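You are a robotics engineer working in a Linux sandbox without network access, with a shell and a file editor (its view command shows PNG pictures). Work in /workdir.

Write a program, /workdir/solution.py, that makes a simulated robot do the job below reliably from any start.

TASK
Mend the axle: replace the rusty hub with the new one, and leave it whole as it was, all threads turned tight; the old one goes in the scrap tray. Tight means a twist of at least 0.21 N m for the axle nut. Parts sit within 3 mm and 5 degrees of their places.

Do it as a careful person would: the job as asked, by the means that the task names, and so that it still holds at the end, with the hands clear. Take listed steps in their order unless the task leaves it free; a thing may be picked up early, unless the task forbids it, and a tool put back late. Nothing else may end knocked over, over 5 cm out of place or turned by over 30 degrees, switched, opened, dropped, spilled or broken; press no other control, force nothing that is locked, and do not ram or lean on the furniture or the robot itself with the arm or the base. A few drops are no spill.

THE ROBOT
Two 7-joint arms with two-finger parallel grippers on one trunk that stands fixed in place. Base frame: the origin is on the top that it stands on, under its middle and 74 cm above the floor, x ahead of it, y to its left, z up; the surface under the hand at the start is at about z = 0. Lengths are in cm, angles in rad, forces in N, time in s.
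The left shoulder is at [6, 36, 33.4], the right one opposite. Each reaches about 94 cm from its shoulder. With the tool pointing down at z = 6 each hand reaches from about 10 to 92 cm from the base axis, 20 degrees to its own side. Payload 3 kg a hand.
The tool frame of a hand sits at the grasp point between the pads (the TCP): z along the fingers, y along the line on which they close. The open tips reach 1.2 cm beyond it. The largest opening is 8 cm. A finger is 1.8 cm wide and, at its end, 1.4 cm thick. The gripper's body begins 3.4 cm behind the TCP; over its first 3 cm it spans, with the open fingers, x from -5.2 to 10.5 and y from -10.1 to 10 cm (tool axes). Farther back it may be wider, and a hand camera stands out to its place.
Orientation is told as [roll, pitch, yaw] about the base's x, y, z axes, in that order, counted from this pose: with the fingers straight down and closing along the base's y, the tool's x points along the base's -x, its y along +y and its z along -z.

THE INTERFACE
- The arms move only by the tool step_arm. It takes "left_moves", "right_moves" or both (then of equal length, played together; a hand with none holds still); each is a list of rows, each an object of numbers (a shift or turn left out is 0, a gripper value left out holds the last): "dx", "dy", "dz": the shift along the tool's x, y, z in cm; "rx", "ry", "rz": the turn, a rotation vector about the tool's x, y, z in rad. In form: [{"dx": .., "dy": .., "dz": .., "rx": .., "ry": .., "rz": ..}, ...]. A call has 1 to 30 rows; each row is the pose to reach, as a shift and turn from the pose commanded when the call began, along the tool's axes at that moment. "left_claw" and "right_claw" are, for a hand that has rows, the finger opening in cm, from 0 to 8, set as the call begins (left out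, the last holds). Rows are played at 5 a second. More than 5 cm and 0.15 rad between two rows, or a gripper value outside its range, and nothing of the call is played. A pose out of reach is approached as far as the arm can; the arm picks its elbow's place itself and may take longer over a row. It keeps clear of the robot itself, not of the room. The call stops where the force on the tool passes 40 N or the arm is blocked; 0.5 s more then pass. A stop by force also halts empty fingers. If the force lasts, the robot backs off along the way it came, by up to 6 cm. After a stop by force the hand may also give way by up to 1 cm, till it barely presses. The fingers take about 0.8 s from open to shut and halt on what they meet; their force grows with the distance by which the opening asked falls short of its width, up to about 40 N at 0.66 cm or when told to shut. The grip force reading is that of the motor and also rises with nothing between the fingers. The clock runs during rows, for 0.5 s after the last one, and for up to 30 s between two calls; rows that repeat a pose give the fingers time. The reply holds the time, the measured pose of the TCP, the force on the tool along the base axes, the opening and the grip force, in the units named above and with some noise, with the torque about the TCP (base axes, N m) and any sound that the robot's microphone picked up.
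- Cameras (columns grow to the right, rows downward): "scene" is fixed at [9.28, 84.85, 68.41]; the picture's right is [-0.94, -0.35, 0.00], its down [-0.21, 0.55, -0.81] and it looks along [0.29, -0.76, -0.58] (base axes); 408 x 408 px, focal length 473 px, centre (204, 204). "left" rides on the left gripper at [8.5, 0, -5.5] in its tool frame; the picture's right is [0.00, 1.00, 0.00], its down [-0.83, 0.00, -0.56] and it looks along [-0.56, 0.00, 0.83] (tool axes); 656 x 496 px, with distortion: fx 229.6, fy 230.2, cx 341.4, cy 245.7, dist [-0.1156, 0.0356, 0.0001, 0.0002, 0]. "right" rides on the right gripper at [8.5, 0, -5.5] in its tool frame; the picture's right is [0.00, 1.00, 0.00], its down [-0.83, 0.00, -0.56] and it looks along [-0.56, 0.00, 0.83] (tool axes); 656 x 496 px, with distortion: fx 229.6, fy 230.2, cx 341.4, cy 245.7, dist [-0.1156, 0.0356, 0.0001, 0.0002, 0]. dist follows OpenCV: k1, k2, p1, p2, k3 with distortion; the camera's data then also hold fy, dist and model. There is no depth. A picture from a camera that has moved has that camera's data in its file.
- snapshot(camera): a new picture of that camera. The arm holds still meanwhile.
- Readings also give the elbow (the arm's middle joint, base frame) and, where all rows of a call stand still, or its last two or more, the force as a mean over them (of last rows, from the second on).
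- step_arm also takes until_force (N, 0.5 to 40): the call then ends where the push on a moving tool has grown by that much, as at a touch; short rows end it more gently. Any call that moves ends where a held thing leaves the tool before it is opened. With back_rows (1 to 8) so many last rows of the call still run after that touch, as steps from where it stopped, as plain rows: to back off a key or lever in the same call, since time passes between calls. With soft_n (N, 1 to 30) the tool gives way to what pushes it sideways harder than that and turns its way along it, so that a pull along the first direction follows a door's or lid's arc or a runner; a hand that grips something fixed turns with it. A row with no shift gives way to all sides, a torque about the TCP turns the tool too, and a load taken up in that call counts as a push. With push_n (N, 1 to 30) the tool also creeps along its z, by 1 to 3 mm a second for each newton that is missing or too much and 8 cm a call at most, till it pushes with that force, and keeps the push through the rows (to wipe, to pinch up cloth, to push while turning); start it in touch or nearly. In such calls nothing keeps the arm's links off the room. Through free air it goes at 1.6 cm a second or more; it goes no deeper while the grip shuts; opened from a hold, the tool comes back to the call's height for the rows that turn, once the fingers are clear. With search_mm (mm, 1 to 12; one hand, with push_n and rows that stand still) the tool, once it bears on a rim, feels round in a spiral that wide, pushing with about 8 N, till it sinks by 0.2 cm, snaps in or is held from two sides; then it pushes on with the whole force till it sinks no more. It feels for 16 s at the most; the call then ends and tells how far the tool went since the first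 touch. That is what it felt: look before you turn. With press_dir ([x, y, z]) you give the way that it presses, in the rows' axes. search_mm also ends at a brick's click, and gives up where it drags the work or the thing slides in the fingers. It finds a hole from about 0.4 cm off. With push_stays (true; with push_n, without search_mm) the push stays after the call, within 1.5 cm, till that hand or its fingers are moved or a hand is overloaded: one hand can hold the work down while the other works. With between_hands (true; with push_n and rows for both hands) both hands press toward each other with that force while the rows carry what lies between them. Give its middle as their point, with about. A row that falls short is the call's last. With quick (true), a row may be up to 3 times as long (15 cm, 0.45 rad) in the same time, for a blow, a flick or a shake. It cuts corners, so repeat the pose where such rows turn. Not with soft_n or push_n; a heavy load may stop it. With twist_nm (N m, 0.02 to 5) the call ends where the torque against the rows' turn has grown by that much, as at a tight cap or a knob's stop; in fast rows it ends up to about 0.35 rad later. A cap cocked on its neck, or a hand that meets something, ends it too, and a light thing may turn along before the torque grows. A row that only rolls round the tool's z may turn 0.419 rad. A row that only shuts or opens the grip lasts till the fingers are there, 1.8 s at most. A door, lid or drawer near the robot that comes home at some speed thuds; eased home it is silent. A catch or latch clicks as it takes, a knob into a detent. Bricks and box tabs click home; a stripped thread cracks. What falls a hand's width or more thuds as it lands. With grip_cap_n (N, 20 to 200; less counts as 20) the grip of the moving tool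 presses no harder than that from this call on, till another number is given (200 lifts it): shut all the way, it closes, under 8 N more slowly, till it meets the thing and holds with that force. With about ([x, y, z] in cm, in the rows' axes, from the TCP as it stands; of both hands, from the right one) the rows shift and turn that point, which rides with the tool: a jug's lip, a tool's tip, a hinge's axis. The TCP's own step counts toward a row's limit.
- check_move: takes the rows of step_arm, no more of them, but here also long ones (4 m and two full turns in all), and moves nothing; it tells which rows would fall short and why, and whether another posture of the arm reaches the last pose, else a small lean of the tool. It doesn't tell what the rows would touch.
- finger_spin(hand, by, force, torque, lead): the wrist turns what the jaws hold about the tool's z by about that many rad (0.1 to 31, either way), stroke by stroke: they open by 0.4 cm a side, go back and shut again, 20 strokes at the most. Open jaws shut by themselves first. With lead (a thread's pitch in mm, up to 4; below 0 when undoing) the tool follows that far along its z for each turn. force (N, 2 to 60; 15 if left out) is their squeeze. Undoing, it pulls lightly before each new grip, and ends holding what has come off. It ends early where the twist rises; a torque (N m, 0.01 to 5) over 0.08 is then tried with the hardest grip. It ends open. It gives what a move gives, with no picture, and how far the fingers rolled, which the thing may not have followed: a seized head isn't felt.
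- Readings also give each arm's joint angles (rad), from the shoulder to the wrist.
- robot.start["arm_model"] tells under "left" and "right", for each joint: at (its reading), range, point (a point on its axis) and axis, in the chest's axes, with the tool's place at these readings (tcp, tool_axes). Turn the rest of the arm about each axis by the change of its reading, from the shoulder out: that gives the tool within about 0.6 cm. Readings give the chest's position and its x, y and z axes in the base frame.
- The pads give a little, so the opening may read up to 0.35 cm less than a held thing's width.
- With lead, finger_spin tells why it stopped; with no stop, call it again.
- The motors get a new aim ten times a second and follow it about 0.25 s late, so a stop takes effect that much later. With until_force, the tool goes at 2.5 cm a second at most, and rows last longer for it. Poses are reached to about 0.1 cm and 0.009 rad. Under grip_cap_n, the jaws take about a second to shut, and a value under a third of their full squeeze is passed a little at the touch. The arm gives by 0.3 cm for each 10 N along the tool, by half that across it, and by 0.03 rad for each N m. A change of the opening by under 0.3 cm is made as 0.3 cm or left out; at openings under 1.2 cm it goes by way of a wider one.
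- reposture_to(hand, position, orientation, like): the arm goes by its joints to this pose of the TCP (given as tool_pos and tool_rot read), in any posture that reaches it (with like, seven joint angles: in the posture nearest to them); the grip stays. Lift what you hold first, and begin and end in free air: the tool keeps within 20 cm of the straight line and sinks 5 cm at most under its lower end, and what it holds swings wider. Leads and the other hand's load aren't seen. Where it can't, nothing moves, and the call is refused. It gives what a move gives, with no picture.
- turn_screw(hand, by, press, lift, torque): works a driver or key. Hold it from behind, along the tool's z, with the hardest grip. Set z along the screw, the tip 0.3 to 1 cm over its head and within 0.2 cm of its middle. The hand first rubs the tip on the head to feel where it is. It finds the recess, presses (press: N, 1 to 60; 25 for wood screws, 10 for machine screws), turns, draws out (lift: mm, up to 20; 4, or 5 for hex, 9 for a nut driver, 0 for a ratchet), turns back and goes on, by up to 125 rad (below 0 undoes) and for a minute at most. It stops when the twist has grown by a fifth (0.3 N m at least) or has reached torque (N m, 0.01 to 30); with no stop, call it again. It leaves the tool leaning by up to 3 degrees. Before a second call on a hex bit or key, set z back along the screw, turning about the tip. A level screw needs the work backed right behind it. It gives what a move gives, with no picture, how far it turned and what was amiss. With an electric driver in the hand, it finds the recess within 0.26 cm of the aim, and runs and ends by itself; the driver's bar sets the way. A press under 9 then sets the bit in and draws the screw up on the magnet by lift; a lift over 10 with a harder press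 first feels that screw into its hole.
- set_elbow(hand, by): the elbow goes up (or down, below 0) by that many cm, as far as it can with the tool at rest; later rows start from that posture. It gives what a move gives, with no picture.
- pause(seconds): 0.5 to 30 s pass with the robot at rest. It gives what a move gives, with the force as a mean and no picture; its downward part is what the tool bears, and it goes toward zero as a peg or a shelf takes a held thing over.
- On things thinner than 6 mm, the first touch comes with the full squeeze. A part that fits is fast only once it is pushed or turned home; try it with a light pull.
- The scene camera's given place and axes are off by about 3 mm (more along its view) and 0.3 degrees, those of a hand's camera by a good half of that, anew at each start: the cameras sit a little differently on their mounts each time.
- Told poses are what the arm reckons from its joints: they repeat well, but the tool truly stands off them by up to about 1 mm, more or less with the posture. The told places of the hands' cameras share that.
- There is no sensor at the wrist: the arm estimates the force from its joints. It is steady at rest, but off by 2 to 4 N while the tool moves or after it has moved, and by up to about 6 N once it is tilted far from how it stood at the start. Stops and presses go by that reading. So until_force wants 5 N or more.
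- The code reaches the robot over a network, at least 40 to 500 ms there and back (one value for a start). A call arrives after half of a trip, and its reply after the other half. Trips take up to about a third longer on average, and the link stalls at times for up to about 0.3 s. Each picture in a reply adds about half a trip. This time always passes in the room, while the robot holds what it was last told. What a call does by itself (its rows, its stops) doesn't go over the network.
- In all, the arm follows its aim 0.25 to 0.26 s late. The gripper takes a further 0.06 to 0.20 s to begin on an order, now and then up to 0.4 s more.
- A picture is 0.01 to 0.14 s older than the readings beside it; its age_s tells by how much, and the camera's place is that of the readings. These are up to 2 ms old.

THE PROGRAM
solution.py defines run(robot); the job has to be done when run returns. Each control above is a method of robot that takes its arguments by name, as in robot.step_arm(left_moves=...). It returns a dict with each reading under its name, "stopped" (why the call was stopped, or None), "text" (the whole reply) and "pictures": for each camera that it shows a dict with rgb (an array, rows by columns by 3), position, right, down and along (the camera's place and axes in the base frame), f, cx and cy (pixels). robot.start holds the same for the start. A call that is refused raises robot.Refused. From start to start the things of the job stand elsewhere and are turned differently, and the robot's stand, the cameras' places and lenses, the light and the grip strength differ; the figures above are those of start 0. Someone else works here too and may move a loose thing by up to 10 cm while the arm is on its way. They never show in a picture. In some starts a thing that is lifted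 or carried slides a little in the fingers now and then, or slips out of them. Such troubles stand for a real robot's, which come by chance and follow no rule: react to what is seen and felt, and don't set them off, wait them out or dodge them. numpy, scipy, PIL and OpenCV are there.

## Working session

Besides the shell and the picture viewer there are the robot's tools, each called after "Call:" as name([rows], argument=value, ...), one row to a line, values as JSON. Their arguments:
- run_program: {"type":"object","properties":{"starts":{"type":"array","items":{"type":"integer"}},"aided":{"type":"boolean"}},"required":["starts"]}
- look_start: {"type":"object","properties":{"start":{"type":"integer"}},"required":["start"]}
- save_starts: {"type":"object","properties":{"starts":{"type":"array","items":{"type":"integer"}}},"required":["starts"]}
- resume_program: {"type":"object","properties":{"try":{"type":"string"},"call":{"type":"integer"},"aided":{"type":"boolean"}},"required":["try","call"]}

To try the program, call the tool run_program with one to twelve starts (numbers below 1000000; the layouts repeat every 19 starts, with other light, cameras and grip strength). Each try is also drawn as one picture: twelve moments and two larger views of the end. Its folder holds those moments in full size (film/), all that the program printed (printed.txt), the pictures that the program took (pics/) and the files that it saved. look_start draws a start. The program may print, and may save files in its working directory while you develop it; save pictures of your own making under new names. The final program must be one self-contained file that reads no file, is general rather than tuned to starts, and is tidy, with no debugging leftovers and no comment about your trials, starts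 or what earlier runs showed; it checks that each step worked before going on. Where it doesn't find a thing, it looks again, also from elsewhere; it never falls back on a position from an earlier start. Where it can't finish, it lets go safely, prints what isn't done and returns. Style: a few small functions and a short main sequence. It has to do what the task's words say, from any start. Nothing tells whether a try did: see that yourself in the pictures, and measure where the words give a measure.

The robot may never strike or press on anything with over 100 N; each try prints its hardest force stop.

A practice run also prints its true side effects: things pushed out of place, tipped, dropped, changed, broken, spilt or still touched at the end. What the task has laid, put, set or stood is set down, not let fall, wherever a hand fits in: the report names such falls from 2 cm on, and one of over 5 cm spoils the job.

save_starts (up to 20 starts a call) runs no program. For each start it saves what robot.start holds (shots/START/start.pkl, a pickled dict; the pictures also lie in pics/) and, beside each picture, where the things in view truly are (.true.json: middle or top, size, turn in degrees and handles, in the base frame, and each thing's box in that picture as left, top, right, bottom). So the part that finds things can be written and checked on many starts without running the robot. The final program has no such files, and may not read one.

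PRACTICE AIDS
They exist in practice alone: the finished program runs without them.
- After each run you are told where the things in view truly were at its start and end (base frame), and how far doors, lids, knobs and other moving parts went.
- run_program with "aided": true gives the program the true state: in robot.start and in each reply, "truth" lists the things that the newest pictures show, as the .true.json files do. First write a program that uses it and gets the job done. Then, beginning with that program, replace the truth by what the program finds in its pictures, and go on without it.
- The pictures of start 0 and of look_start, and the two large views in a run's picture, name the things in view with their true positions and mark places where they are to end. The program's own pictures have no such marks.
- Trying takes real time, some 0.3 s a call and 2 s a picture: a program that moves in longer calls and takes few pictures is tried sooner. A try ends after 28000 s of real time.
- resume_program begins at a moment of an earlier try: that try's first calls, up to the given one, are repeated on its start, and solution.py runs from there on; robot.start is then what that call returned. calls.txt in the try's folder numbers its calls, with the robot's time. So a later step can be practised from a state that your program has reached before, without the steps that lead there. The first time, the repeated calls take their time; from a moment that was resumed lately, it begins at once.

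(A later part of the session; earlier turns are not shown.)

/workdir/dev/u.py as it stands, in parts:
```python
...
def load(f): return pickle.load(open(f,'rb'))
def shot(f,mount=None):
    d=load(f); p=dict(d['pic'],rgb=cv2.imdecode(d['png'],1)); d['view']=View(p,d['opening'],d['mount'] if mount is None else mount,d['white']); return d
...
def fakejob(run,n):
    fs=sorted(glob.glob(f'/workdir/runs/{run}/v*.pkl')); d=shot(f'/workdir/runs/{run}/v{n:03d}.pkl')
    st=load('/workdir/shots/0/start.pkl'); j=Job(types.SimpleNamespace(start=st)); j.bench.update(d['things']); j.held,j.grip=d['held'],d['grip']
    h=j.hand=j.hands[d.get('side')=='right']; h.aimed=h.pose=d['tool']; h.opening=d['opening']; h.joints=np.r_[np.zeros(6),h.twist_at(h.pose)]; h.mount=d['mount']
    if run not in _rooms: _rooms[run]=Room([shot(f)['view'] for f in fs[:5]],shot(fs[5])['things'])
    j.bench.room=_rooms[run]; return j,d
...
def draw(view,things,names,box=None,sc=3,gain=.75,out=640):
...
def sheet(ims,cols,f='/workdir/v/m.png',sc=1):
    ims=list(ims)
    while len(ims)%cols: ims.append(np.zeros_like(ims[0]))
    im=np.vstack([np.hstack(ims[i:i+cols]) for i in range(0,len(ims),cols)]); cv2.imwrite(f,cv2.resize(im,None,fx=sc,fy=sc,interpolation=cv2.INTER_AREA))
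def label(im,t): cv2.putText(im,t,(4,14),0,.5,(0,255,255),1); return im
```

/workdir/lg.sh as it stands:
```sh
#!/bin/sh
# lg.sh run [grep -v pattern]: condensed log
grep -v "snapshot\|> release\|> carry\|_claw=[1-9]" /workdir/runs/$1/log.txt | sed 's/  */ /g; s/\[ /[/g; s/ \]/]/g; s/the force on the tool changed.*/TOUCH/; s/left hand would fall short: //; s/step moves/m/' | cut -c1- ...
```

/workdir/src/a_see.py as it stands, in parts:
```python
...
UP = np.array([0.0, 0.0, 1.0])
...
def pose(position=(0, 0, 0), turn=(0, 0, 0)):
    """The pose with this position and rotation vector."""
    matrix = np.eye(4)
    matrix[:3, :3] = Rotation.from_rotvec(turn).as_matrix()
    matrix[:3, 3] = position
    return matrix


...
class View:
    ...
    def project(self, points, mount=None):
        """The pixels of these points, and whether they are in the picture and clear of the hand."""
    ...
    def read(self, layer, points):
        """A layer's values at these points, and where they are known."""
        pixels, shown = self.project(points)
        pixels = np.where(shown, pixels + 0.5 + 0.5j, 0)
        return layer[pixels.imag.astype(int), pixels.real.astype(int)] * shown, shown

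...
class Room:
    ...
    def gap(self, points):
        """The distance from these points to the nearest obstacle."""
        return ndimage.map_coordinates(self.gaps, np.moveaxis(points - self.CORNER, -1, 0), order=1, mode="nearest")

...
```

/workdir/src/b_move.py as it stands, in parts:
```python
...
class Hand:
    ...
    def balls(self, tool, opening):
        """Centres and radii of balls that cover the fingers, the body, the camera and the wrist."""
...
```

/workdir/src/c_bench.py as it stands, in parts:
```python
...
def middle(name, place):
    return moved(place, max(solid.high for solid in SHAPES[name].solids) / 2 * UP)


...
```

View /workdir/runs/034_start102/film.png

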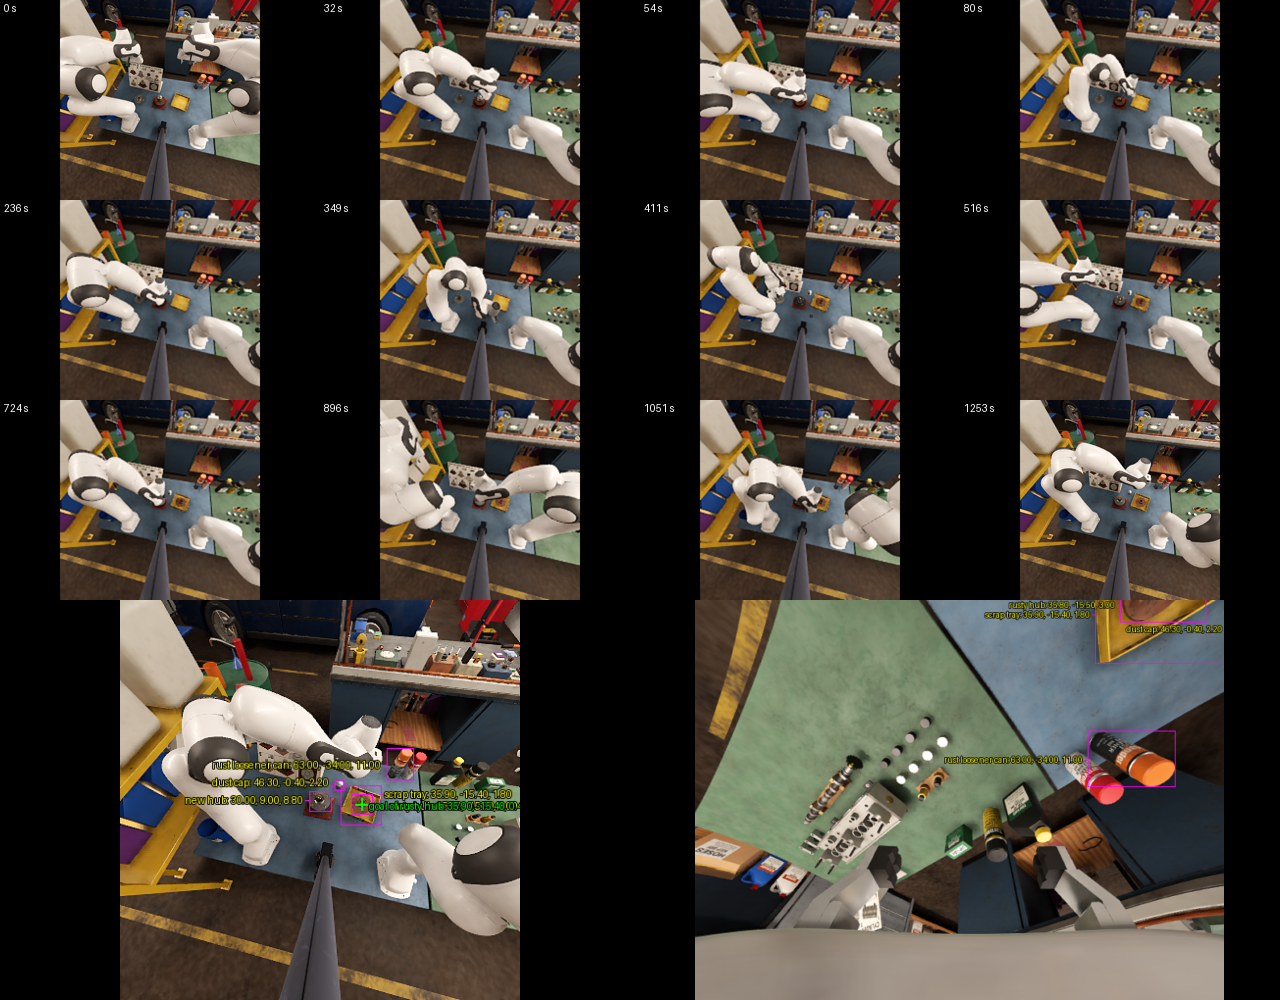

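```bash
cd /workdir && cat dev/u.py dev/t17.py; ./lg.sh 034_start102 | awk '$1>=155 && $1<=212'; ls runs/034_start102/*.pkl | tr '\n' ' ' | sed 's/runs.034_start102.//g'
```

```text
import sys,pickle,glob,time,types
exec(''.join(open(f'/workdir/src/{n}.py').read() for n in ('a_see','b_move','c_bench','d_job')))
np.set_printoptions(precision=2,suppress=True,linewidth=200)
def load(f): return pickle.load(open(f,'rb'))
def shot(f,mount=None):
    d=load(f); p=dict(d['pic'],rgb=cv2.imdecode(d['png'],1)); d['view']=View(p,d['opening'],d['mount'] if mount is None else mount,d['white']); return d
_rooms={}
def fakejob(run,n):
    fs=sorted(glob.glob(f'/workdir/runs/{run}/v*.pkl')); d=shot(f'/workdir/runs/{run}/v{n:03d}.pkl')
    st=load('/workdir/shots/0/start.pkl'); j=Job(types.SimpleNamespace(start=st)); j.bench.update(d['things']); j.held,j.grip=d['held'],d['grip']
    h=j.hand=j.hands[d.get('side')=='right']; h.aimed=h.pose=d['tool']; h.opening=d['opening']; h.joints=np.r_[np.zeros(6),h.twist_at(h.pose)]; h.mount=d['mount']
    if run not in _rooms: _rooms[run]=Room([shot(f)['view'] for f in fs[:5]],shot(fs[5])['things'])
    j.bench.room=_rooms[run]; return j,d
NM = {'dust cap': 'cap', 'axle nut': 'nut', 'thrust spacer': 'spacer', 'rusty hub': 'rusty hub', 'new hub': 'new hub', 'scrap tray': 'tray'}
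def truth(d,name): return next((t for t in d['truth'] or [] if NM.get(t['name'])==name and 'centre' in t),None)
def draw(view,things,names,box=None,sc=3,gain=.75,out=640):
    im=view.picture['rgb'][...,::-1]; pts=[np.zeros(0,complex)]
    for n in names:
        px,sh=view.project(moved(things[n],outline(n,things,view.eye,.25))[:,0]); pts.append(px[sh])
    px=np.concatenate(pts)
    if box is None:
        c=px.mean() if len(px) else 340+240j; h=int(320/sc); box=(int(c.real)-h,int(c.imag)-h,2*h)
    x0,y0,w=box; sc=out/w; M=np.float32([[sc,0,-(x0-.5)*sc-.5],[0,sc,-(y0-.5)*sc-.5]])
    im=cv2.warpAffine((255*(im/255.)**gain).astype(np.uint8),M,(out,out),flags=cv2.INTER_CUBIC)
    for p in px: cv2.circle(im,(int((M[0]@[p.real,p.imag,1])*16),int((M[1]@[p.real,p.imag,1])*16)),12,(0,255,0),-1,cv2.LINE_AA,4)
    return im
def sheet(ims,cols,f='/workdir/v/m.png',sc=1):
    ims=list(ims)
    while len(ims)%cols: ims.append(np.zeros_like(ims[0]))
    im=np.vstack([np.hstack(ims[i:i+cols]) for i in range(0,len(ims),cols)]); cv2.imwrite(f,cv2.resize(im,None,fx=sc,fy=sc,interpolation=cv2.INTER_AREA))
def label(im,t): cv2.putText(im,t,(4,14),0,.5,(0,255,255),1); return im
exec(open('/workdir/dev/u.py').read())
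ims=[]
for n in sys.argv[2:]:
    d=shot(f'/workdir/runs/{sys.argv[1]}/v{int(n):03d}.pkl'); ims.append(label(cv2.resize(d['view'].picture['rgb'][...,::-1],None,fx=.65,fy=.65),n))
sheet(ims,2 if len(ims)<5 else 3)
155 480.0 m=1 _claw=0 [37.52 58.41 1.5] [0. -0. 0.19] F [-2. 2. -1.] op 2.96 
156 481.3 m=2 [37.52 58.48 3.05] [0. -0. 0.19] F [-2. 0. -4.] op 2.93 
156 481.3 > slide_on nut 
158 487.6 m=24 [32.9 27.8 12.25] [0. -0. -0.39] F [-2. 0. -2.] op 0.0 q [-0.5 -0.5 1.2 3. 1. 0.6 -0.7] heard: thud the held thing left the tool; the commanded pose is now
158 487.6 SETBACK it slipped out of the fingers
158 487.6 > recover nut 
160 490.5 m=3 [32.9 27.8 15.25] [0. -0. -0.39] F [-1. 1. -3.] op 1.59 
160 490.5 > find nut 
163 495.3 m=9 [35.26 27.14 26.07] [-0. 0.6 -0.3] F [-1. -1. -2.] op 8.0 
164 497.1 set_ by=20 [35.23 27.15 26.05] [-0. 0.6 -0.3] F [-1. -0. -2.] op 8.0 q [-0.3 -0.3 0.6 2.5 0.1 1.5 -0.1] 
167 502.4 m=12 [35.09 36.15 22.7] [0. 0. 0.75] F [-1. -0. -2.] op 8.0 
168 503.9 set_ by=20 [35.09 36.14 22.71] [0. 0. 0.75] F [-2. 1. -1.] op 8.0 q [-0.2 -0.7 0.2 3. 0.2 0.9 0.6] 
171 507.7 m=9 [40.4 36.9 16.59] [0.01 -0.01 -0.15] F [-4. -0. -1.] op 8.0 
172 509.6 m=5 force=8 [40.44 36.87 15.16] [0. -0.01 -0.15] F [-2. -1. 1.] op 8.0 
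175 516.2 m=23 [38.16 38.58 22.78] [0. 0. -2.55] F [-2. 1. -2.] op 8.0 q [0.3 -0.6 -0.5 2.9 -0.4 0.8 -2.4] 
176 516.2 refines [36.5 37.5 0.] 0.79/0 0.79/0 0.78/0 0.78/0 0.78/0 0.79/0 0.78/0 0.79/8 => 0.79 [36.46 37.63 0.63] 3
176 516.2 < find nut None at [36.46 37.63 0.63] yaw 50 tilt 0 ERR [0.06 0.03 -0.07] true tilt 180 yaw -83.0 cpu 23
176 516.2 > put_on nut 
176 516.2 > take nut at [36.46 37.63 0.63] yaw 50 tilt 0 ERR [0.06 0.03 -0.07] true tilt 180 yaw -83.0
179 527.8 m=24 [36.55 37.71 9.45] [0. 0. 0.12] F [-3. 0. -2.] op 5.8 q [-0.1 -0.1 0. 3. -0. 0.2 0.1] 
180 529.3 m=3 [36.44 37.65 9.97] [0. -0. 0.35] F [-2. -0. -0.] op 5.8 
181 533.0 m=14 force=8 [36.43 37.64 4.44] [0. 0. 0.35] F [0. 1. 0.] op 5.8 q [-0.1 0.2 -0. 3. -0.1 0. 0.4] 
182 533.0 measure nut True m=0.75 at [36.42 37.59 0.69] yaw 37 tilt 0 ERR [0.02 -0.01 -0.01] true tilt 180 yaw -83.0
183 535.3 m=3 [36.44 37.64 4.53] [-0. 0. 0.12] F [-2. -1. 0.] op 5.8 
184 537.9 m=8 force=8 [36.44 37.56 1.44] [-0. 0. 0.13] F [-1. -1. 0.] op 5.8 
185 537.9 measure nut True m=0.76 at [36.39 37.6 0.72] yaw 37 tilt 0 ERR [-0.01 0. 0.02] true tilt 180 yaw -83.0
186 540.6 m=1 _claw=0 [36.43 37.55 1.44] [-0. 0. 0.13] F [-0. -1. 0.] op 2.93 
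187 542.0 m=2 [36.46 37.58 2.94] [-0. 0. 0.13] F [-1. -1. -1.] op 2.93 
187 542.0 > slide_on nut 
189 548.4 m=24 [30.03 8.9 17.89] [-0.01 -0. -0.74] F [-1. 2. -1.] op 2.93 q [0.1 -0.4 0.8 2.8 0.5 0.6 -0.2] 
190 549.8 set_ by=20 [30.03 8.9 17.89] [-0.01 -0. -0.74] F [-1. 2. -2.] op 2.93 q [0.2 -0.3 0.7 2.8 0.4 0.6 -0.2] 
191 549.8 grip nut True e=0.82 change [-0.02 -0.03 -0. -0.01 0. 0.] at [30.02 8.92 17.18] yaw -13 tilt 0 ERR [0.02 0.02 -0.02] true tilt 180 yaw -133.0
191 549.8 axle [30.08 8.93 0.] [0.01 0. 0.] 
192 551.9 m=2 [30.1 8.9 17.16] [-0.01 0. -0.74] F [-3. 1. -1.] op 2.93 
193 554.7 m=11 force=8 [30.07 8.93 14.69] [-0.01 0. -0.74] F [-2. 1. -7.] op 2.93 TOUCH
194 622.9 fing by=25 orque=0.4 [30. 9.02 14.23] [-0. -0. 2.21] F [0. 1. -1.] op 4.55 q [0.8 -0.2 0. 2.8 0. 0.5 -3.2] fingers rolled: 19.024 
195 687.4 fing by=25 orque=0.4 [30.03 8.98 13.82] [-0.01 0.02 2.04] F [-2. -0. 0.] op 4.55 q [0.9 -0.1 -0. 2.9 -0. 0.4 -3.4] fingers rolled: 15.882 
196 724.0 fing by=25 orque=0.4 [30. 8.97 13.66] [0. -0.02 -1.55] F [-1. 0. 2.] op 4.58 q [0.6 -0.1 0.3 2.9 0.1 0.4 -0.8] fingers rolled: 4.538 the twist at the wrist rose
198 727.0 m=4 [30.01 8.98 18.68] [0. -0.02 -1.55] F [-2. 0. -0.] op 6.18 
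198 727.0 > check nut 
199 727.0 measure nut False m=0.32 at [30.08 8.93 12.95] yaw -1 tilt 0 ERR [0.08 -0.07 -0.05] true tilt 180 yaw 121.0
199 727.0 > find nut 
202 732.2 m=9 [31.72 6.99 26.01] [0.01 0.6 -0.84] F [-5. 1. -3.] op 7.97 
205 737.1 m=13 [26.34 7.59 21.42] [0. -0. 0.36] F [1. -1. 1.] op 7.97 q [0.4 -0.5 0.6 2.8 0.4 0.8 1.] 
208 741.7 m=13 [28.04 12.35 21.44] [-0. -0. -1.05] F [-4. -1. -0.] op 7.97 q [0.6 -0.5 0.2 2.9 0.2 0.7 -0.4] 
211 747.1 m=17 [33.97 9.65 21.4] [-0. -0. -2.94] F [-2. 2. -0.] op 7.97 q [0.9 -0.3 -0.1 2.7 -0.1 0.7 -2.1] 
212 747.1 refines [30.08 8.93 12.3] 0.48/0 0.47/0 0.48/0 0.47/0 0.47/0 0.31/17 0.48/0 0.49/0 => 0.49 [30.09 9.04 12.98] 3
v004.pkl v007.pkl v010.pkl v013.pkl v016.pkl v018.pkl v020.pkl v023.pkl v025.pkl v027.pkl v031.pkl v033.pkl v040.pkl v045.pkl v049.pkl v052.pkl v064.pkl v069.pkl v074.pkl v077.pkl v083.pkl v088.pkl v092.pkl v095.pkl v101.pkl v106.pkl v109.pkl v110.pkl v114.pkl v117.pkl v123.pkl v129.pkl v133.pkl v136.pkl v141.pkl v146.pkl v150.pkl v153.pkl v165.pkl v169.pkl v173.pkl v176.pkl v182.pkl v185.pkl v191.pkl v199.pkl v203.pkl v206.pkl v209.pkl v212.pkl v216.pkl v219.pkl v222.pkl v225.pkl v228.pkl v232.pkl v237.pkl v240.pkl v243.pkl v246.pkl v249.pkl v252.pkl v255.pkl v258.pkl v261.pkl v264.pkl v267.pkl v270.pkl v273.pkl v280.pkl v282.pkl v285.pkl v287.pkl v289.pkl v293.pkl v307.pkl v310.pkl v313.pkl v316.pkl v319.pkl v322.pkl v325.pkl v328.pkl v331.pkl v334.pkl v340.pkl v343.pkl v346.pkl v349.pkl v352.pkl v355.pkl v359.pkl v363.pkl v366.pkl v369.pkl v372.pkl v375.pkl v378.pkl v381.pkl v387.pkl v390.pkl v393.pkl v397.pkl v400.pkl v404.pkl v407.pkl v410.pkl v413.pkl v416.pkl v419.pkl v422.pkl v425.pkl v428.pkl v433.pkl v436.pkl v440.pkl v443.pkl v446.pkl v449.pkl v453.pkl v456.pkl v459.pkl v462.pkl v465.pkl v468.pkl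 v471.pkl 
```

```bash
cd /workdir && grep -n "measure nut" runs/034_start*/log.txt | grep "12.9" | sed 's/  */ /g' | cut -c1-170
cat > dev/t25.py <<'E'
exec(open('/workdir/dev/u.py').read())
import re
ims=[]
def crop(d,name,w=70):
    v=d['view']; px,_=v.project(middle(name,d['things'][name])[None]); c=px[0]
    return draw(v,d['things'],[],box=(int(c.real)-w//2,int(c.imag)-w//2,w),out=320)
for run,ns in (('034_start102',[199,206,185,191]),('034_start102',[49,52,64,69])):
    for n in ns:
        d=shot(f'/workdir/runs/{run}/v{n:03d}.pkl')
        if 'nut' not in d['things']: d['things']['nut']=d['things']['axle']@pose(12.3*UP)
        if d['held']: d['things']['nut']=d['tool']@d['grip']
        ims.append(label(crop(d,'nut',110),f'{run[4:]} {n}'))
for run in ('034_start79','034_start106','034_start104','034_start107'):
    l=[x for x in open(f'/workdir/runs/{run}/log.txt') if 'measure nut' in x and ' 12.9' in x][-1]
    n=int(l.split()[0]); d=shot(f'/workdir/runs/{run}/v{n:03d}.pkl'); ims.append(label(crop(d,'nut',110),f'{run[4:]} {n}'))
sheet(ims,4)
E
python3 dev/t25.py
```

```text
runs/034_start102/log.txt:60: 49 86.8 measure nut True m=0.72 at [30.03 9.04 12.98] yaw -30 tilt 0 ERR [ 0.03 0.04 -0.02] true tilt 0 yaw -90.0
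runs/034_start102/log.txt:262:199 727.0 measure nut False m=0.32 at [30.08 8.93 12.95] yaw -1 tilt 0 ERR [ 0.08 -0.07 -0.05] true tilt 180 yaw 121.0
runs/034_start104/log.txt:62: 51 78.3 measure nut True m=0.86 at [29.99 19.01 12.96] yaw -30 tilt 0 ERR [-0.01 0.01 -0.04] true tilt 0 yaw -90.0
runs/034_start107/log.txt:60: 49 71.7 measure nut True m=0.72 at [34.91 13.96 12.96] yaw -30 tilt 0 ERR [-0.09 -0.04 -0.04] true tilt 0 yaw -90.0
runs/034_start107/log.txt:65: 52 77.0 measure nut True m=0.81 at [34.89 13.99 12.95] yaw -30 tilt 0 ERR [-0.11 -0.01 -0.05] true tilt 0 yaw -90.0
runs/034_start107/log.txt:234:175 638.0 measure nut True m=0.65 at [34.91 14. 12.93] yaw -27 tilt 0 ERR [-0.09 -0. -0.07] true tilt 0 yaw 92.0
runs/034_start108/log.txt:233:174 617.5 measure nut True m=0.50 at [35.1 9.06 12.97] yaw -24 tilt 0 ERR [ 0.1 0.06 -0.03] true tilt 0 yaw 158.0
runs/034_start79/log.txt:60: 49 84.5 measure nut True m=0.77 at [29.94 9.08 12.96] yaw -30 tilt 0 ERR [-0.06 0.08 -0.04] true tilt 0 yaw -90.0
runs/034_start79/log.txt:65: 52 90.2 measure nut True m=0.81 at [29.95 9.06 12.98] yaw -30 tilt 0 ERR [-0.05 0.06 -0.02] true tilt 0 yaw -90.0
runs/034_start79/log.txt:290:226 781.1 measure nut False m=0.32 at [30.04 9.04 12.95] yaw -1 tilt 0 ERR [ 0.04 0.04 -0.05] true tilt 180 yaw 138.0
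runs/034_start80/log.txt:66: 53 86.4 measure nut True m=0.76 at [34.88 4.02 12.99] yaw -31 tilt 0 ERR [-0.12 0.02 -0.01] true tilt 0 yaw -90.0Traceback (most recent call last):
  File "/workdir/dev/t25.py", line 14, in <module>
    l=[x for x in open(f'/workdir/runs/{run}/log.txt') if 'measure nut' in x and ' 12.9' in x][-1]
      ~~~~~~~~~~~~~~~~~~~~~~~~~~~~~~~~~~~~~~~~~~~~~~~~~~~~~~~~~~~~~~~~~~~~~~~~~~~~~~~~~~~~~~~~^^^^
IndexError: list index out of range
```

View /workdir/v/m.png

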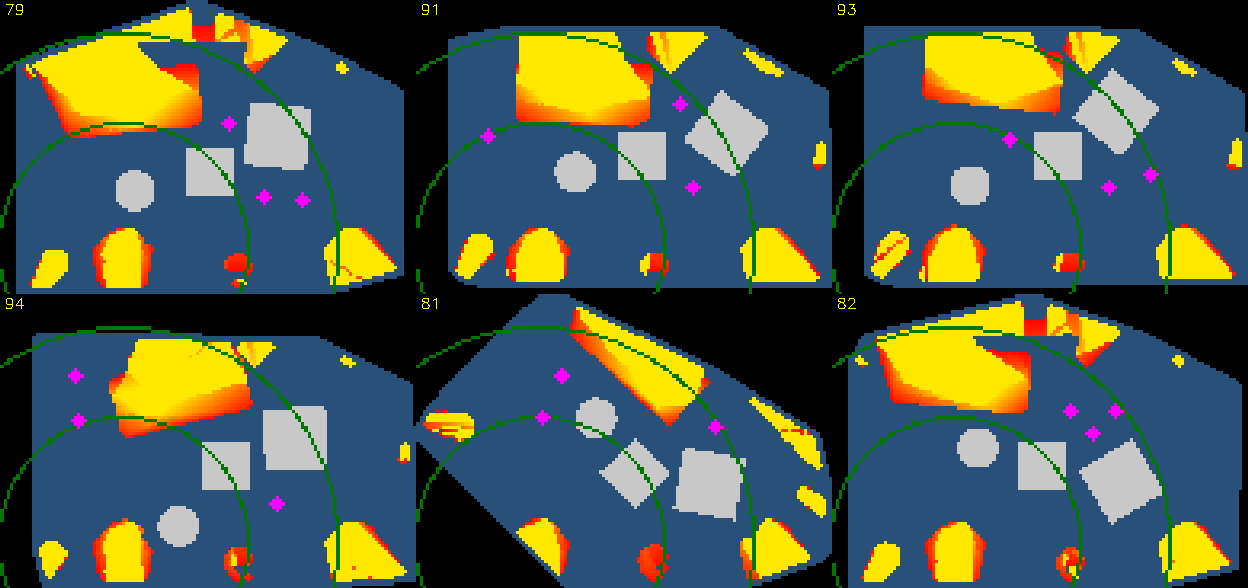

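```bash
cd /workdir && sed -i "s/ and ' 12.9' in x\]/ and (' 12.9' in x or ' 13.0' in x or ' 13. ' in x)]/; s/('034_start79','034_start106','034_start104','034_start107')/('034_start79','034_start106','034_start108','034_start107')/" dev/t25.py && python3 dev/t25.py; for r in runs/034_start*; do grep "measure nut" $r/log.txt | tail -1 | sed 's/  */ /g' | cut -c1-150; done
```

```text
293 910.0 measure nut True m=0.42 at [30.97 -5.26 1.99] yaw -8 tilt 90 ERR [ 0.97 -14.26 -11.01] true tilt 180 yaw 121.0
188 637.5 measure nut True m=0.63 at [30.02 18.99 13.04] yaw -26 tilt 0 ERR [ 0.02 -0.01 0.04] true tilt 0 yaw -146.0
190 652.4 measure nut True m=0.74 at [35.06 13.92 13.07] yaw 3 tilt 0 ERR [ 0.06 -0.08 0.07] true tilt 0 yaw -117.0
175 638.0 measure nut True m=0.65 at [34.91 14. 12.93] yaw -27 tilt 0 ERR [-0.09 -0. -0.07] true tilt 0 yaw 92.0
174 617.5 measure nut True m=0.50 at [35.1 9.06 12.97] yaw -24 tilt 0 ERR [ 0.1 0.06 -0.03] true tilt 0 yaw 158.0
226 781.1 measure nut False m=0.32 at [30.04 9.04 12.95] yaw -1 tilt 0 ERR [ 0.04 0.04 -0.05] true tilt 180 yaw 138.0
208 734.1 measure nut True m=0.65 at [35.05 4.07 13.05] yaw -25 tilt 0 ERR [0.05 0.07 0.05] true tilt 0 yaw -145.0
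195 729.9 measure nut True m=0.69 at [27.61 6.34 13.08] yaw -38 tilt 0 ERR [ 0.01 -0.06 0.08] true tilt 0 yaw 142.0
182 650.4 measure nut True m=0.55 at [30.09 8.98 13.14] yaw -7 tilt 0 ERR [ 0.09 -0.02 0.14] true tilt 0 yaw -180.0
165 619.9 measure nut True m=0.67 at [35.11 4. 13.08] yaw 33 tilt 0 ERR [ 0.11 -0. 0.08] true tilt 0 yaw -27.0
236 751.9 measure nut True m=0.70 at [29.99 4. 13. ] yaw 20 tilt 0 ERR [-0.01 -0. 0. ] true tilt 0 yaw 80.0
192 659.2 measure nut True m=0.65 at [35.08 14.04 13. ] yaw -5 tilt 0 ERR [0.08 0.04 0. ] true tilt 0 yaw -125.0
```

View /workdir/v/m.png

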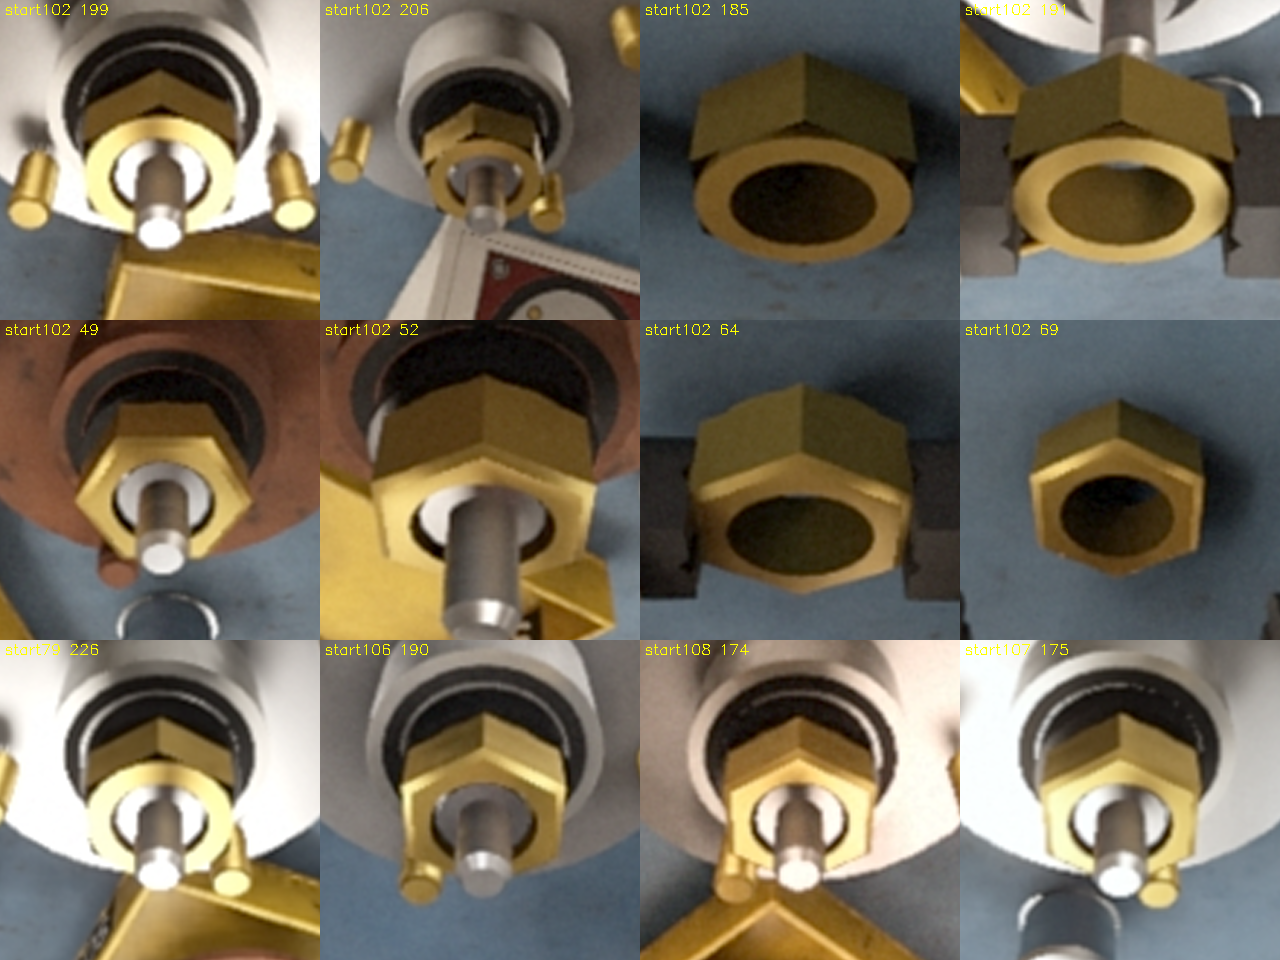

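```bash
cd /workdir && cat > dev/t26.py <<'E'
import pickle,glob,sys
for run in sys.argv[1:]:
    last={}
    for f in sorted(glob.glob(f'/workdir/runs/{run}/v*.pkl')):
        d=pickle.load(open(f,'rb'))
        for t in d['truth'] or []:
            if t['name'] in ('dust cap','axle nut','thrust spacer','rusty hub','new hub'): continue
            c=t.get('centre') or t['top']; k=(t['name'],'centre' in t)
            if k in last and max(abs(a-b) for a,b in zip(c,last[k][0]))>0.15: print(run,t['name'],last[k],'->',c,t['yaw'],f[-7:-4])
            last[k]=(c,t['yaw'],f[-7:-4])
E
python3 dev/t26.py $(ls runs | grep 034_); ./lg.sh 034_start94 | awk '$1>=143 && $1<=205'
```

```text
034_start94 wheel hub leaflet ([52.6, 18.4, 13.3], -76.0, '078') -> [54.2, 18.4, 13.3] -80.0 086
034_start94 wheel hub leaflet ([54.2, 18.4, 13.3], -80.0, '086') -> [54.4, 18.2, 13.3] -81.0 092
143 437.9 m=2 [50.35 53.01 4.01] [0. 0. 0.98] F [-1. -0. -2.] op 6.4 
144 440.2 m=8 force=8 [50.34 53.03 1.26] [0. 0. 0.98] F [-0. 0. -1.] op 6.4 
145 440.2 measure spacer True m=0.69 at [50.25 53.02 0.37] yaw 79 tilt 0 ERR [0.05 0.12 -0.13] true tilt 0 yaw -11.0
146 441.6 m=2 [50.33 53.04 1.26] [0. 0. 0.98] F [-0. 0. -1.] op 6.4 
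147 443.4 m=1 _claw=0 [50.34 53.03 1.26] [0. 0. 0.98] F [-0. -0. -1.] op 3.46 
148 444.5 m=2 [50.25 53.04 2.74] [0. 0. 0.98] F [-0. -0. -2.] op 3.46 
148 444.5 > slide_on spacer 
150 447.0 m=24 [49.19 50.47 24.35] [0. -0. 0.88] F [-1. -0. -1.] op 0.0 q [-0. -0.2 -0.3 2.5 -0.1 0.8 0.6] heard: thud the held thing left the tool; the commanded pose is
150 447.0 SETBACK it slipped out of the fingers
150 447.0 > recover spacer 
152 449.3 m=3 [49.16 50.49 27.37] [0. -0. 0.88] F [-1. -1. -2.] op 1.61 
152 449.3 > find spacer 
155 453.3 m=8 [51.46 51.25 26.] [-0. 0.6 0.32] F [-1. 0. -2.] op 8.01 
158 458.0 m=13 [50.04 52.99 9.28] [0. -0. 1.07] F [-1. -0. -1.] op 8.01 q [0. 0.3 -0.4 2.5 0.2 0.4 0.5] 
161 460.9 m=9 [46.03 52.38 9.25] [0. -0. 0.17] F [-2. -1. -1.] op 8.01 
164 465.5 m=17 [50.65 56.95 9.23] [-0. 0. -1.73] F [-1. -2. -3.] op 8.01 q [-0.5 0.3 0.1 2.4 -0. 0.4 -2.1] 
165 465.5 refines [50. 53. 0.] 0.77/0 0.35/90 0.37/90 0.22/90 0.20/90 0.64/14 0.63/15 0.61/18 => 0.77 [49.93 52.72 0.48] 3
165 465.5 < find spacer None at [49.93 52.72 0.48] yaw 0 tilt 0 ERR [-0.07 -0.08 -0.02] true tilt 0 yaw -32.0 cpu 22
165 465.5 > put_on spacer 
165 465.5 > take spacer at [49.93 52.72 0.48] yaw 0 tilt 0 ERR [-0.07 -0.08 -0.02] true tilt 0 yaw -32.0
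168 472.7 m=13 [49.95 52.74 4.15] [0. 0. -0.4] F [-0. -0. -1.] op 6.4 q [-0.2 0.4 -0.2 2.5 0.2 0.3 -0.9] 
169 472.7 measure spacer True m=0.79 at [50.04 52.72 0.47] yaw 0 tilt 0 ERR [0.04 -0.08 -0.03] true tilt 0 yaw -32.0
170 474.1 m=2 [50.08 52.71 4.07] [0. 0. -0.4] F [-1. -1. -1.] op 6.4 
171 476.5 m=8 force=8 [50. 52.69 1.41] [0. 0. -0.4] F [0. -1. -0.] op 6.4 
172 476.5 measure spacer True m=0.86 at [50.02 52.74 0.48] yaw 0 tilt 0 ERR [0.02 -0.06 -0.02] true tilt 0 yaw -32.0
173 478.6 m=1 _claw=0 [50. 52.7 1.41] [-0. 0. -0.4] F [-0. -2. -0.] op 3.46 
174 479.7 m=2 [50.04 52.66 2.85] [-0. 0. -0.4] F [-0. -1. -1.] op 3.46 
174 479.7 > slide_on spacer 
176 482.3 m=24 [47.89 47.63 24.02] [-0. -0. -0.46] F [-2. 0. -0.] op 0.0 q [-0.1 -0.2 -0.2 2.6 -0.1 0.8 -0.7] heard: thud the held thing left the tool; the commanded pose
176 482.3 SETBACK it slipped out of the fingers
176 482.3 > recover spacer 
178 484.7 m=3 [47.86 47.6 26.98] [-0. -0. -0.46] F [-1. -0. -2.] op 1.61 
179 486.5 m=6 [47.86 47.64 43.01] [-0. -0. -0.46] F [-1. -1. -1.] op 1.61 
180 489.4 m=7 [59.98 24.03 42.97] [0. -0. 0.] F [-2. 0. -0.] op 1.61 
181 491.1 repo [59.97 24.01 43.] [0. 0. 0.] F [-2. -1. -1.] op 1.61 q [0.1 -0. 0.1 1.9 0. 1.3 0.2] 
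181 491.1 > find spacer 
184 496.0 m=13 [49.96 49.23 26.01] [-0. 0.6 0.67] F [0. -0. -2.] op 8.01 q [-0.2 0.2 -0.2 2. 0.2 1.5 0.2] 
187 499.4 m=9 [52.26 52.86 15.38] [-0. 0. 1.] F [-2. 0. -2.] op 8.01 
190 504.0 m=17 [47.55 52.63 9.28] [0. 0. -0.91] F [-1. -1. -2.] op 8.01 q [-0.4 0.2 0. 2.6 -0. 0.4 -1.3] 
193 506.9 m=9 [50.94 53.44 9.23] [-0.01 0. -1.8] F [-1. 0. -0.] op 8.01 
194 506.9 refines [50. 49.5 0.] 0.76/0 0.30/90 0.27/90 0.28/90 0.25/90 0.76/0 0.77/0 0.62/19 => 0.77 [49.99 49.61 0.47] 3
194 506.9 < find spacer None at [49.99 49.61 0.47] yaw 158 tilt 0 ERR [-0.01 -0.09 -0.03] true tilt 0 yaw -51.0 cpu 25
194 506.9 > put_on spacer 
194 506.9 > take spacer at [49.99 49.61 0.47] yaw 158 tilt 0 ERR [-0.01 -0.09 -0.03] true tilt 0 yaw -51.0
197 512.5 m=7 [49.97 49.6 4.04] [0. -0. -1.17] F [0. -1. 0.] op 6.4 
198 512.5 measure spacer True m=0.75 at [50.01 49.54 0.45] yaw 158 tilt 0 ERR [0.01 -0.16 -0.05] true tilt 0 yaw -51.0
199 514.0 m=2 [50. 49.53 4.14] [0. -0. -1.18] F [1. -1. -0.] op 6.4 
200 516.3 m=8 force=8 [50.04 49.53 1.37] [0. -0. -1.18] F [-1. 0. -1.] op 6.4 
201 516.3 measure spacer True m=0.78 at [50.05 49.51 0.43] yaw 158 tilt 0 ERR [0.05 -0.19 -0.07] true tilt 0 yaw -51.0
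202 517.9 m=1 _claw=0 [50.04 49.53 1.37] [0. -0. -1.18] F [-0. 0. -1.] op 3.43 
203 519.0 m=2 [50.01 49.57 2.92] [0. -0. -1.18] F [-0. -0. -2.] op 3.43 
203 519.0 > slide_on spacer 
205 524.9 m=24 [39.09 24.7 29.98] [0. -0.01 -1.09] F [0. -1. -1.] op 3.43 q [-0.1 -0.6 0.4 2.7 0.3 1. -1.] 
```

```bash
cd /workdir && ./lg.sh 034_start94 190 | awk '$1>=76 && $1<=96'; python3 dev/t17.py 034_start94 10 78 86 92
```

```text
 76 320.3 m=2 [29.98 3.92 18.3] [0. -0. -0.79] F [-2. 1. 0.] op 6.33 
 77 323.8 m=14 force=8 [29.94 3.91 12.67] [0. -0. -0.79] F [-1. -1. -1.] op 6.33 q [0.8 -0. 0.2 2.7 -0. 0.4 0.1] 
 78 323.8 axle [30.03 3.92 0.02] [0.04 -0.02 0.01] 
 78 323.8 measure spacer True m=0.63 at [30.14 3.81 11.78] yaw 0 tilt 0 ERR [0.14 -0.19 -0.12] true tilt 0 yaw -90.0
 79 325.3 m=2 [30.13 3.86 12.66] [0. -0. -0.78] F [-1. 0. -1.] op 6.33 
 80 327.1 m=1 _claw=0 [30.13 3.8 12.66] [0. 0. -0.78] F [0. 1. -1.] op 3.39 
 81 329.4 m=8 [30.14 3.84 13.66] [0. 0. -0.78] F [-1. 0. -2.] op 3.39 
 82 330.9 m=4 [30.12 3.83 17.87] [0. 0. -0.78] F [-1. -0. -1.] op 3.39 
 82 330.9 > set_down spacer 
 84 337.1 m=24 [42.66 34.43 30.01] [0. -0. 0.07] F [-1. -1. -0.] op 3.39 q [0.3 -0.5 -0.2 2.7 -0.1 1. 0.2] 
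 85 342.0 m=21 [50.3 53.04 2.77] [0. -0. 0.59] F [-1. -1. 0.] op 3.39 q [-0. 0.5 -0.2 2.4 0.4 0.3 -0.1] 
 86 342.0 grip spacer True e=0.63 change [0.03 -0.04 0.66 0. -0.02 -0.] at [50.35 52.98 1.22] yaw 79 tilt 1 ERR [0.25 0.08 -0.18] true tilt 0 yaw -11.0
 87 343.4 m=2 [50.39 53.01 3.15] [0. 0.02 0.59] F [-2. -0. -2.] op 3.39 
 88 344.6 m=2 [50.4 53.01 3.15] [0. 0.02 0.59] F [-2. -0. -2.] op 3.39 
 89 347.1 m=14 force=8 [50.49 53.13 1.83] [0. 0.02 0.59] F [-1. -0. 0.] op 3.39 q [-0.1 0.5 -0.2 2.4 0.4 0.3 -0.1] TOUCH
 91 349.6 m=3 [50.41 53.03 4.33] [0. 0.02 0.59] F [-2. -1. -2.] op 4.97 
 91 349.6 > check spacer 
 92 349.6 measure spacer True m=0.69 at [50.26 52.93 0.37] yaw 79 tilt 0 ERR [0.06 0.03 -0.13] true tilt 0 yaw -11.0
 92 349.6 < take_off spacer True at [50.26 52.93 0.37] yaw 79 tilt 0 ERR [0.06 0.03 -0.13] true tilt 0 yaw -11.0 cpu 14
 92 349.6 > scrap rusty hub 
 92 349.6 > take rusty hub at [30.03 3.92 8.82] yaw 2 tilt 0 ERR [0.03 -0.08 0.02] true tilt 0 yaw -90.0
 95 357.1 m=24 [33.89 13.19 22.19] [0. 0.54 -1.12] F [-2. 0. -0.] op 7.98 q [0.6 -0.1 0.1 2.5 -0.2 1.3 -0.3] 
 96 358.9 m=6 [30.07 3.93 18.42] [0. 0.65 -1.53] F [-1. 0. 0.] op 7.98 
```

View /workdir/v/m.png

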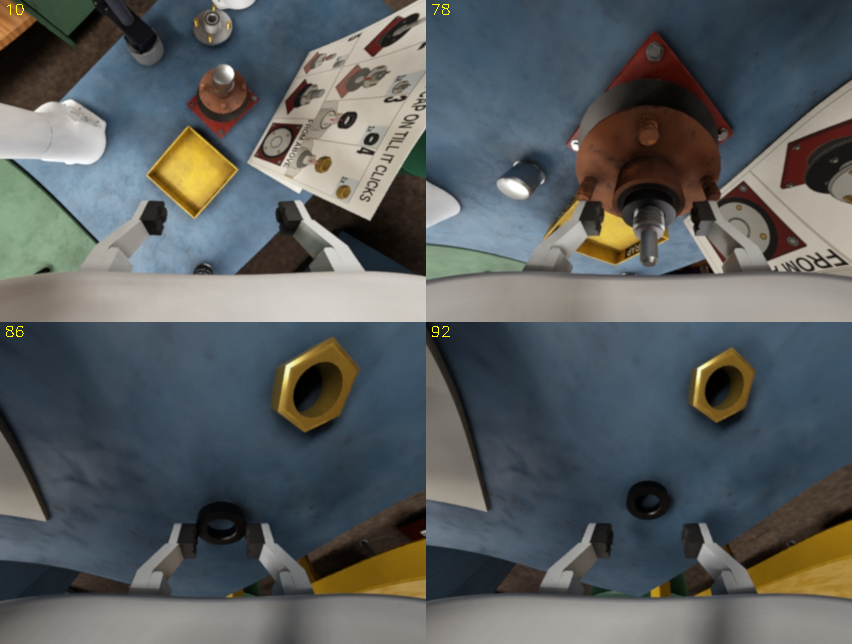

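```bash
cd /workdir && cat > dev/t27.py <<'E'
exec(open('/workdir/dev/u.py').read())
run='034_start94'
j,d=fakejob(run,86)
print([t for t in load(f'/workdir/runs/{run}/v010.pkl')['truth'] if 'leaf' in t['name']])
print([t for t in d['truth'] if 'leaf' in t['name']])
g=j.bench.room.gaps; h=(g==0).sum(2)
for x in range(36,66,2): print(x,' '.join(f'{h[x+8,y+55]:2d}' for y in range(24,56)))
pts,rad=j.hand.balls(d['tool'],6.2); gp=j.bench.room.gap(pts)-1-rad
for p,r,q in sorted(zip(pts.tolist(),rad,gp),key=lambda a:a[2])[:5]: print(np.round(p,1),r,round(q,1))
E
python3 dev/t27.py; grep -n "^ 8[345] " runs/034_start94/log.txt | cut -c1-200; cat runs/034_start94/calls.txt | sed -n 84,88p | cut -c1-300; ls runs/034_start94/film
```

```text
[{'name': 'wheel hub leaflet', 'centre': [52.6, 18.4, 13.3], 'size': [42.0, 19.3, 26.5], 'yaw': -76.0, 'tilt': 0, 'foot_top_z': [0.0, 26.5]}]
[{'name': 'wheel hub leaflet', 'centre': [54.2, 18.4, 13.3], 'size': [42.0, 19.3, 26.5], 'yaw': -80.0, 'tilt': 0, 'foot_top_z': [0.0, 26.5]}]
36  0  0  0  0  0  0  0  0  0  0  0  0  0  0  0  0  0  0  0  0  0  0  0  0  0  0  0  0  0  0  0  0
38  0  0  0  0  0  0  0  0  0  0  0  0  0  0  0  0  0  0  0  0  0  0  0  0  0  0  0  0  0  0  0  0
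40  0  0  0  0  0  2  4  5  6  7  7  6  5  0  0  0  0  0  0  0  0  0  0  0  0  0  0  0  0  0  0  0
42  7  8  9 11 13 13 14 13 12 12 11 10  9  9  0  0  0  0  0  0  0  0  0  0  0  0  0  0  0  0  0  0
44 17 19 20 20 19 19 18 17 16 15 15 14 13 12 11  0  0  0  0  0  0  0  0  0  0  0  0  0  0  0  0  0
46 28 29 29 29 29 29 29 28 26 19 18 21 17 16 15  0  0  0  0  0  0  0  0  0  0  0  0  0  0  0  0  0
48 29 29 29 29 29 29 29 29 29 29 27 25 24 22 20  0  0  0  0  0  0  0  0  0  0  0  0  0  0  0  0  0
50 29 29 29 29 29 29 29 29 29 29 29 29 28 26 24 22  0  0  0  0  0  0  0  0  0  0  0  0  0  0  0  0
52 29 29 29 29 29 29 29 29 29 29 29 29 29 29 29 29  0  0  0  0  0  0  0  0  0  0  0  0  0  0  0  0
54 29 29 29 29 29 29 29 29 29 28 28 27 27 27 26 14 13  0  0  0  0  0  0  0  0  0  0  0  0  0  0  0
56 29 29 29 29 29 29 29 29 26 25 25 24 24  9  8  7  6  0  0  0  0  0  0  0  0  0  0  0  0  0  0  0
58 29 29 29 29 29 29 29 29 29 29 22 21  2  1  0  0  0  0  0  0  0  0  0  0  0  0  0  0  0  0  0  0
60 29 29 29 29 29 29 29 29 29 29 29  0  0  0  0  0  0  0  0  0  0  0  0  0  0  0  0  0  0  0  0  0
62 29 29 29 29 29 29 29 29 29 29 29  0  0  0  0  0  0  0  0  0  0  0  0  0  0  0  0  0  0  0  0  0
64 29 29 29 29 29 29 29 29 29 29  4  0  0  0  0  0  0  0  0  0  0  0  0  0  0  0  0  0  0  0  0  0
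[53.8 44.9  7.7] 1.6 2.3
[54.4 47.   9. ] 2.8 3.2
[53.9 47.6 11.3] 3.4 3.2
[56.2 46.5  7.7] 1.6 4.0
[52.1 47.5  7.7] 1.6 5.0
106: 84  337.1         step moves=24 [42.66 34.43 30.01] [ 0.   -0.    0.07] F [-1. -1. -0.] op 3.39 q [ 0.3 -0.5 -0.2  2.7 -0.1  1.   0.2] 
107: 85  342.0         step moves=21 [50.3  53.04  2.77] [ 0.   -0.    0.59] F [-1. -1.  0.] op 3.39 q [-0.   0.5 -0.2  2.4  0.4  0.3 -0.1] 
84 337.1 s step_arm
85 342.0 s step_arm
86 342.2 s snapshot
87 343.4 s step_arm
88 344.6 s step_arm
00_0s.png
01_17s.png
02_45s.png
03_59s.png
04_78s.png
05_223s.png
06_320s.png
07_382s.png
08_447s.png
09_499s.png
10_637s.png
11_781s.png
```

```bash
cd /workdir && python3 -c "
import cv2,numpy as np
ims=[cv2.imread(f'runs/034_start94/film/{n}') for n in ('04_78s.png','06_320s.png','08_447s.png','09_499s.png')]
print([i.shape for i in ims])
ims=[cv2.resize(i[40:300,0:260] if i.shape[0]<450 else i,(640,640),interpolation=cv2.INTER_CUBIC) for i in ims]
cv2.imwrite('v/m.png',np.vstack([np.hstack(ims[:2]),np.hstack(ims[2:])]))
import pickle; st=pickle.load(open('shots/0/start.pkl','rb')); print(st['arm_model']['left'])"
```

```text
[(400, 640, 3), (400, 640, 3), (400, 640, 3), (400, 640, 3)]
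{'at': [-0.29985, -0.50545, 0.02775, 2.5323, 0.01518, 1.11527, -0.28274], 'range': [[-2.86234, 2.86234], [-1.72788, 1.72788], [-2.86234, 2.86234], [0.10472, 3.03687], [-2.86234, 2.86234], [-0.57596, 3.12414], [-3.64774, 2.07694]], 'point': [[6.0, 36.0, 0.0], [6.0, 36.0, 0.0], [-8.62, 31.48, 27.65], [-1.66, 33.39, 31.64], [34.98, 43.89, 22.14], [34.98, 43.89, 22.14], [43.42, 46.34, 11.43]], 'axis': [[0.0, 0.0, -1.0], [-0.2954, 0.9554, 0.0], [0.4626, 0.1431, -0.8749], [-0.2722, 0.9622, 0.0134], [-0.8622, -0.25, 0.4405], [-0.2786, 0.9604, -0.0002], [0.0005, 0.0004, 1.0]], 'slides': [False, False, False, False, False, False, False], 'tcp': [43.42, 46.33, 1.43], 'tool_axes': [[-1.0, 0.0003, 0.0005], [0.0003, 1.0, -0.0004], [-0.0005, -0.0004, -1.0]]}
```

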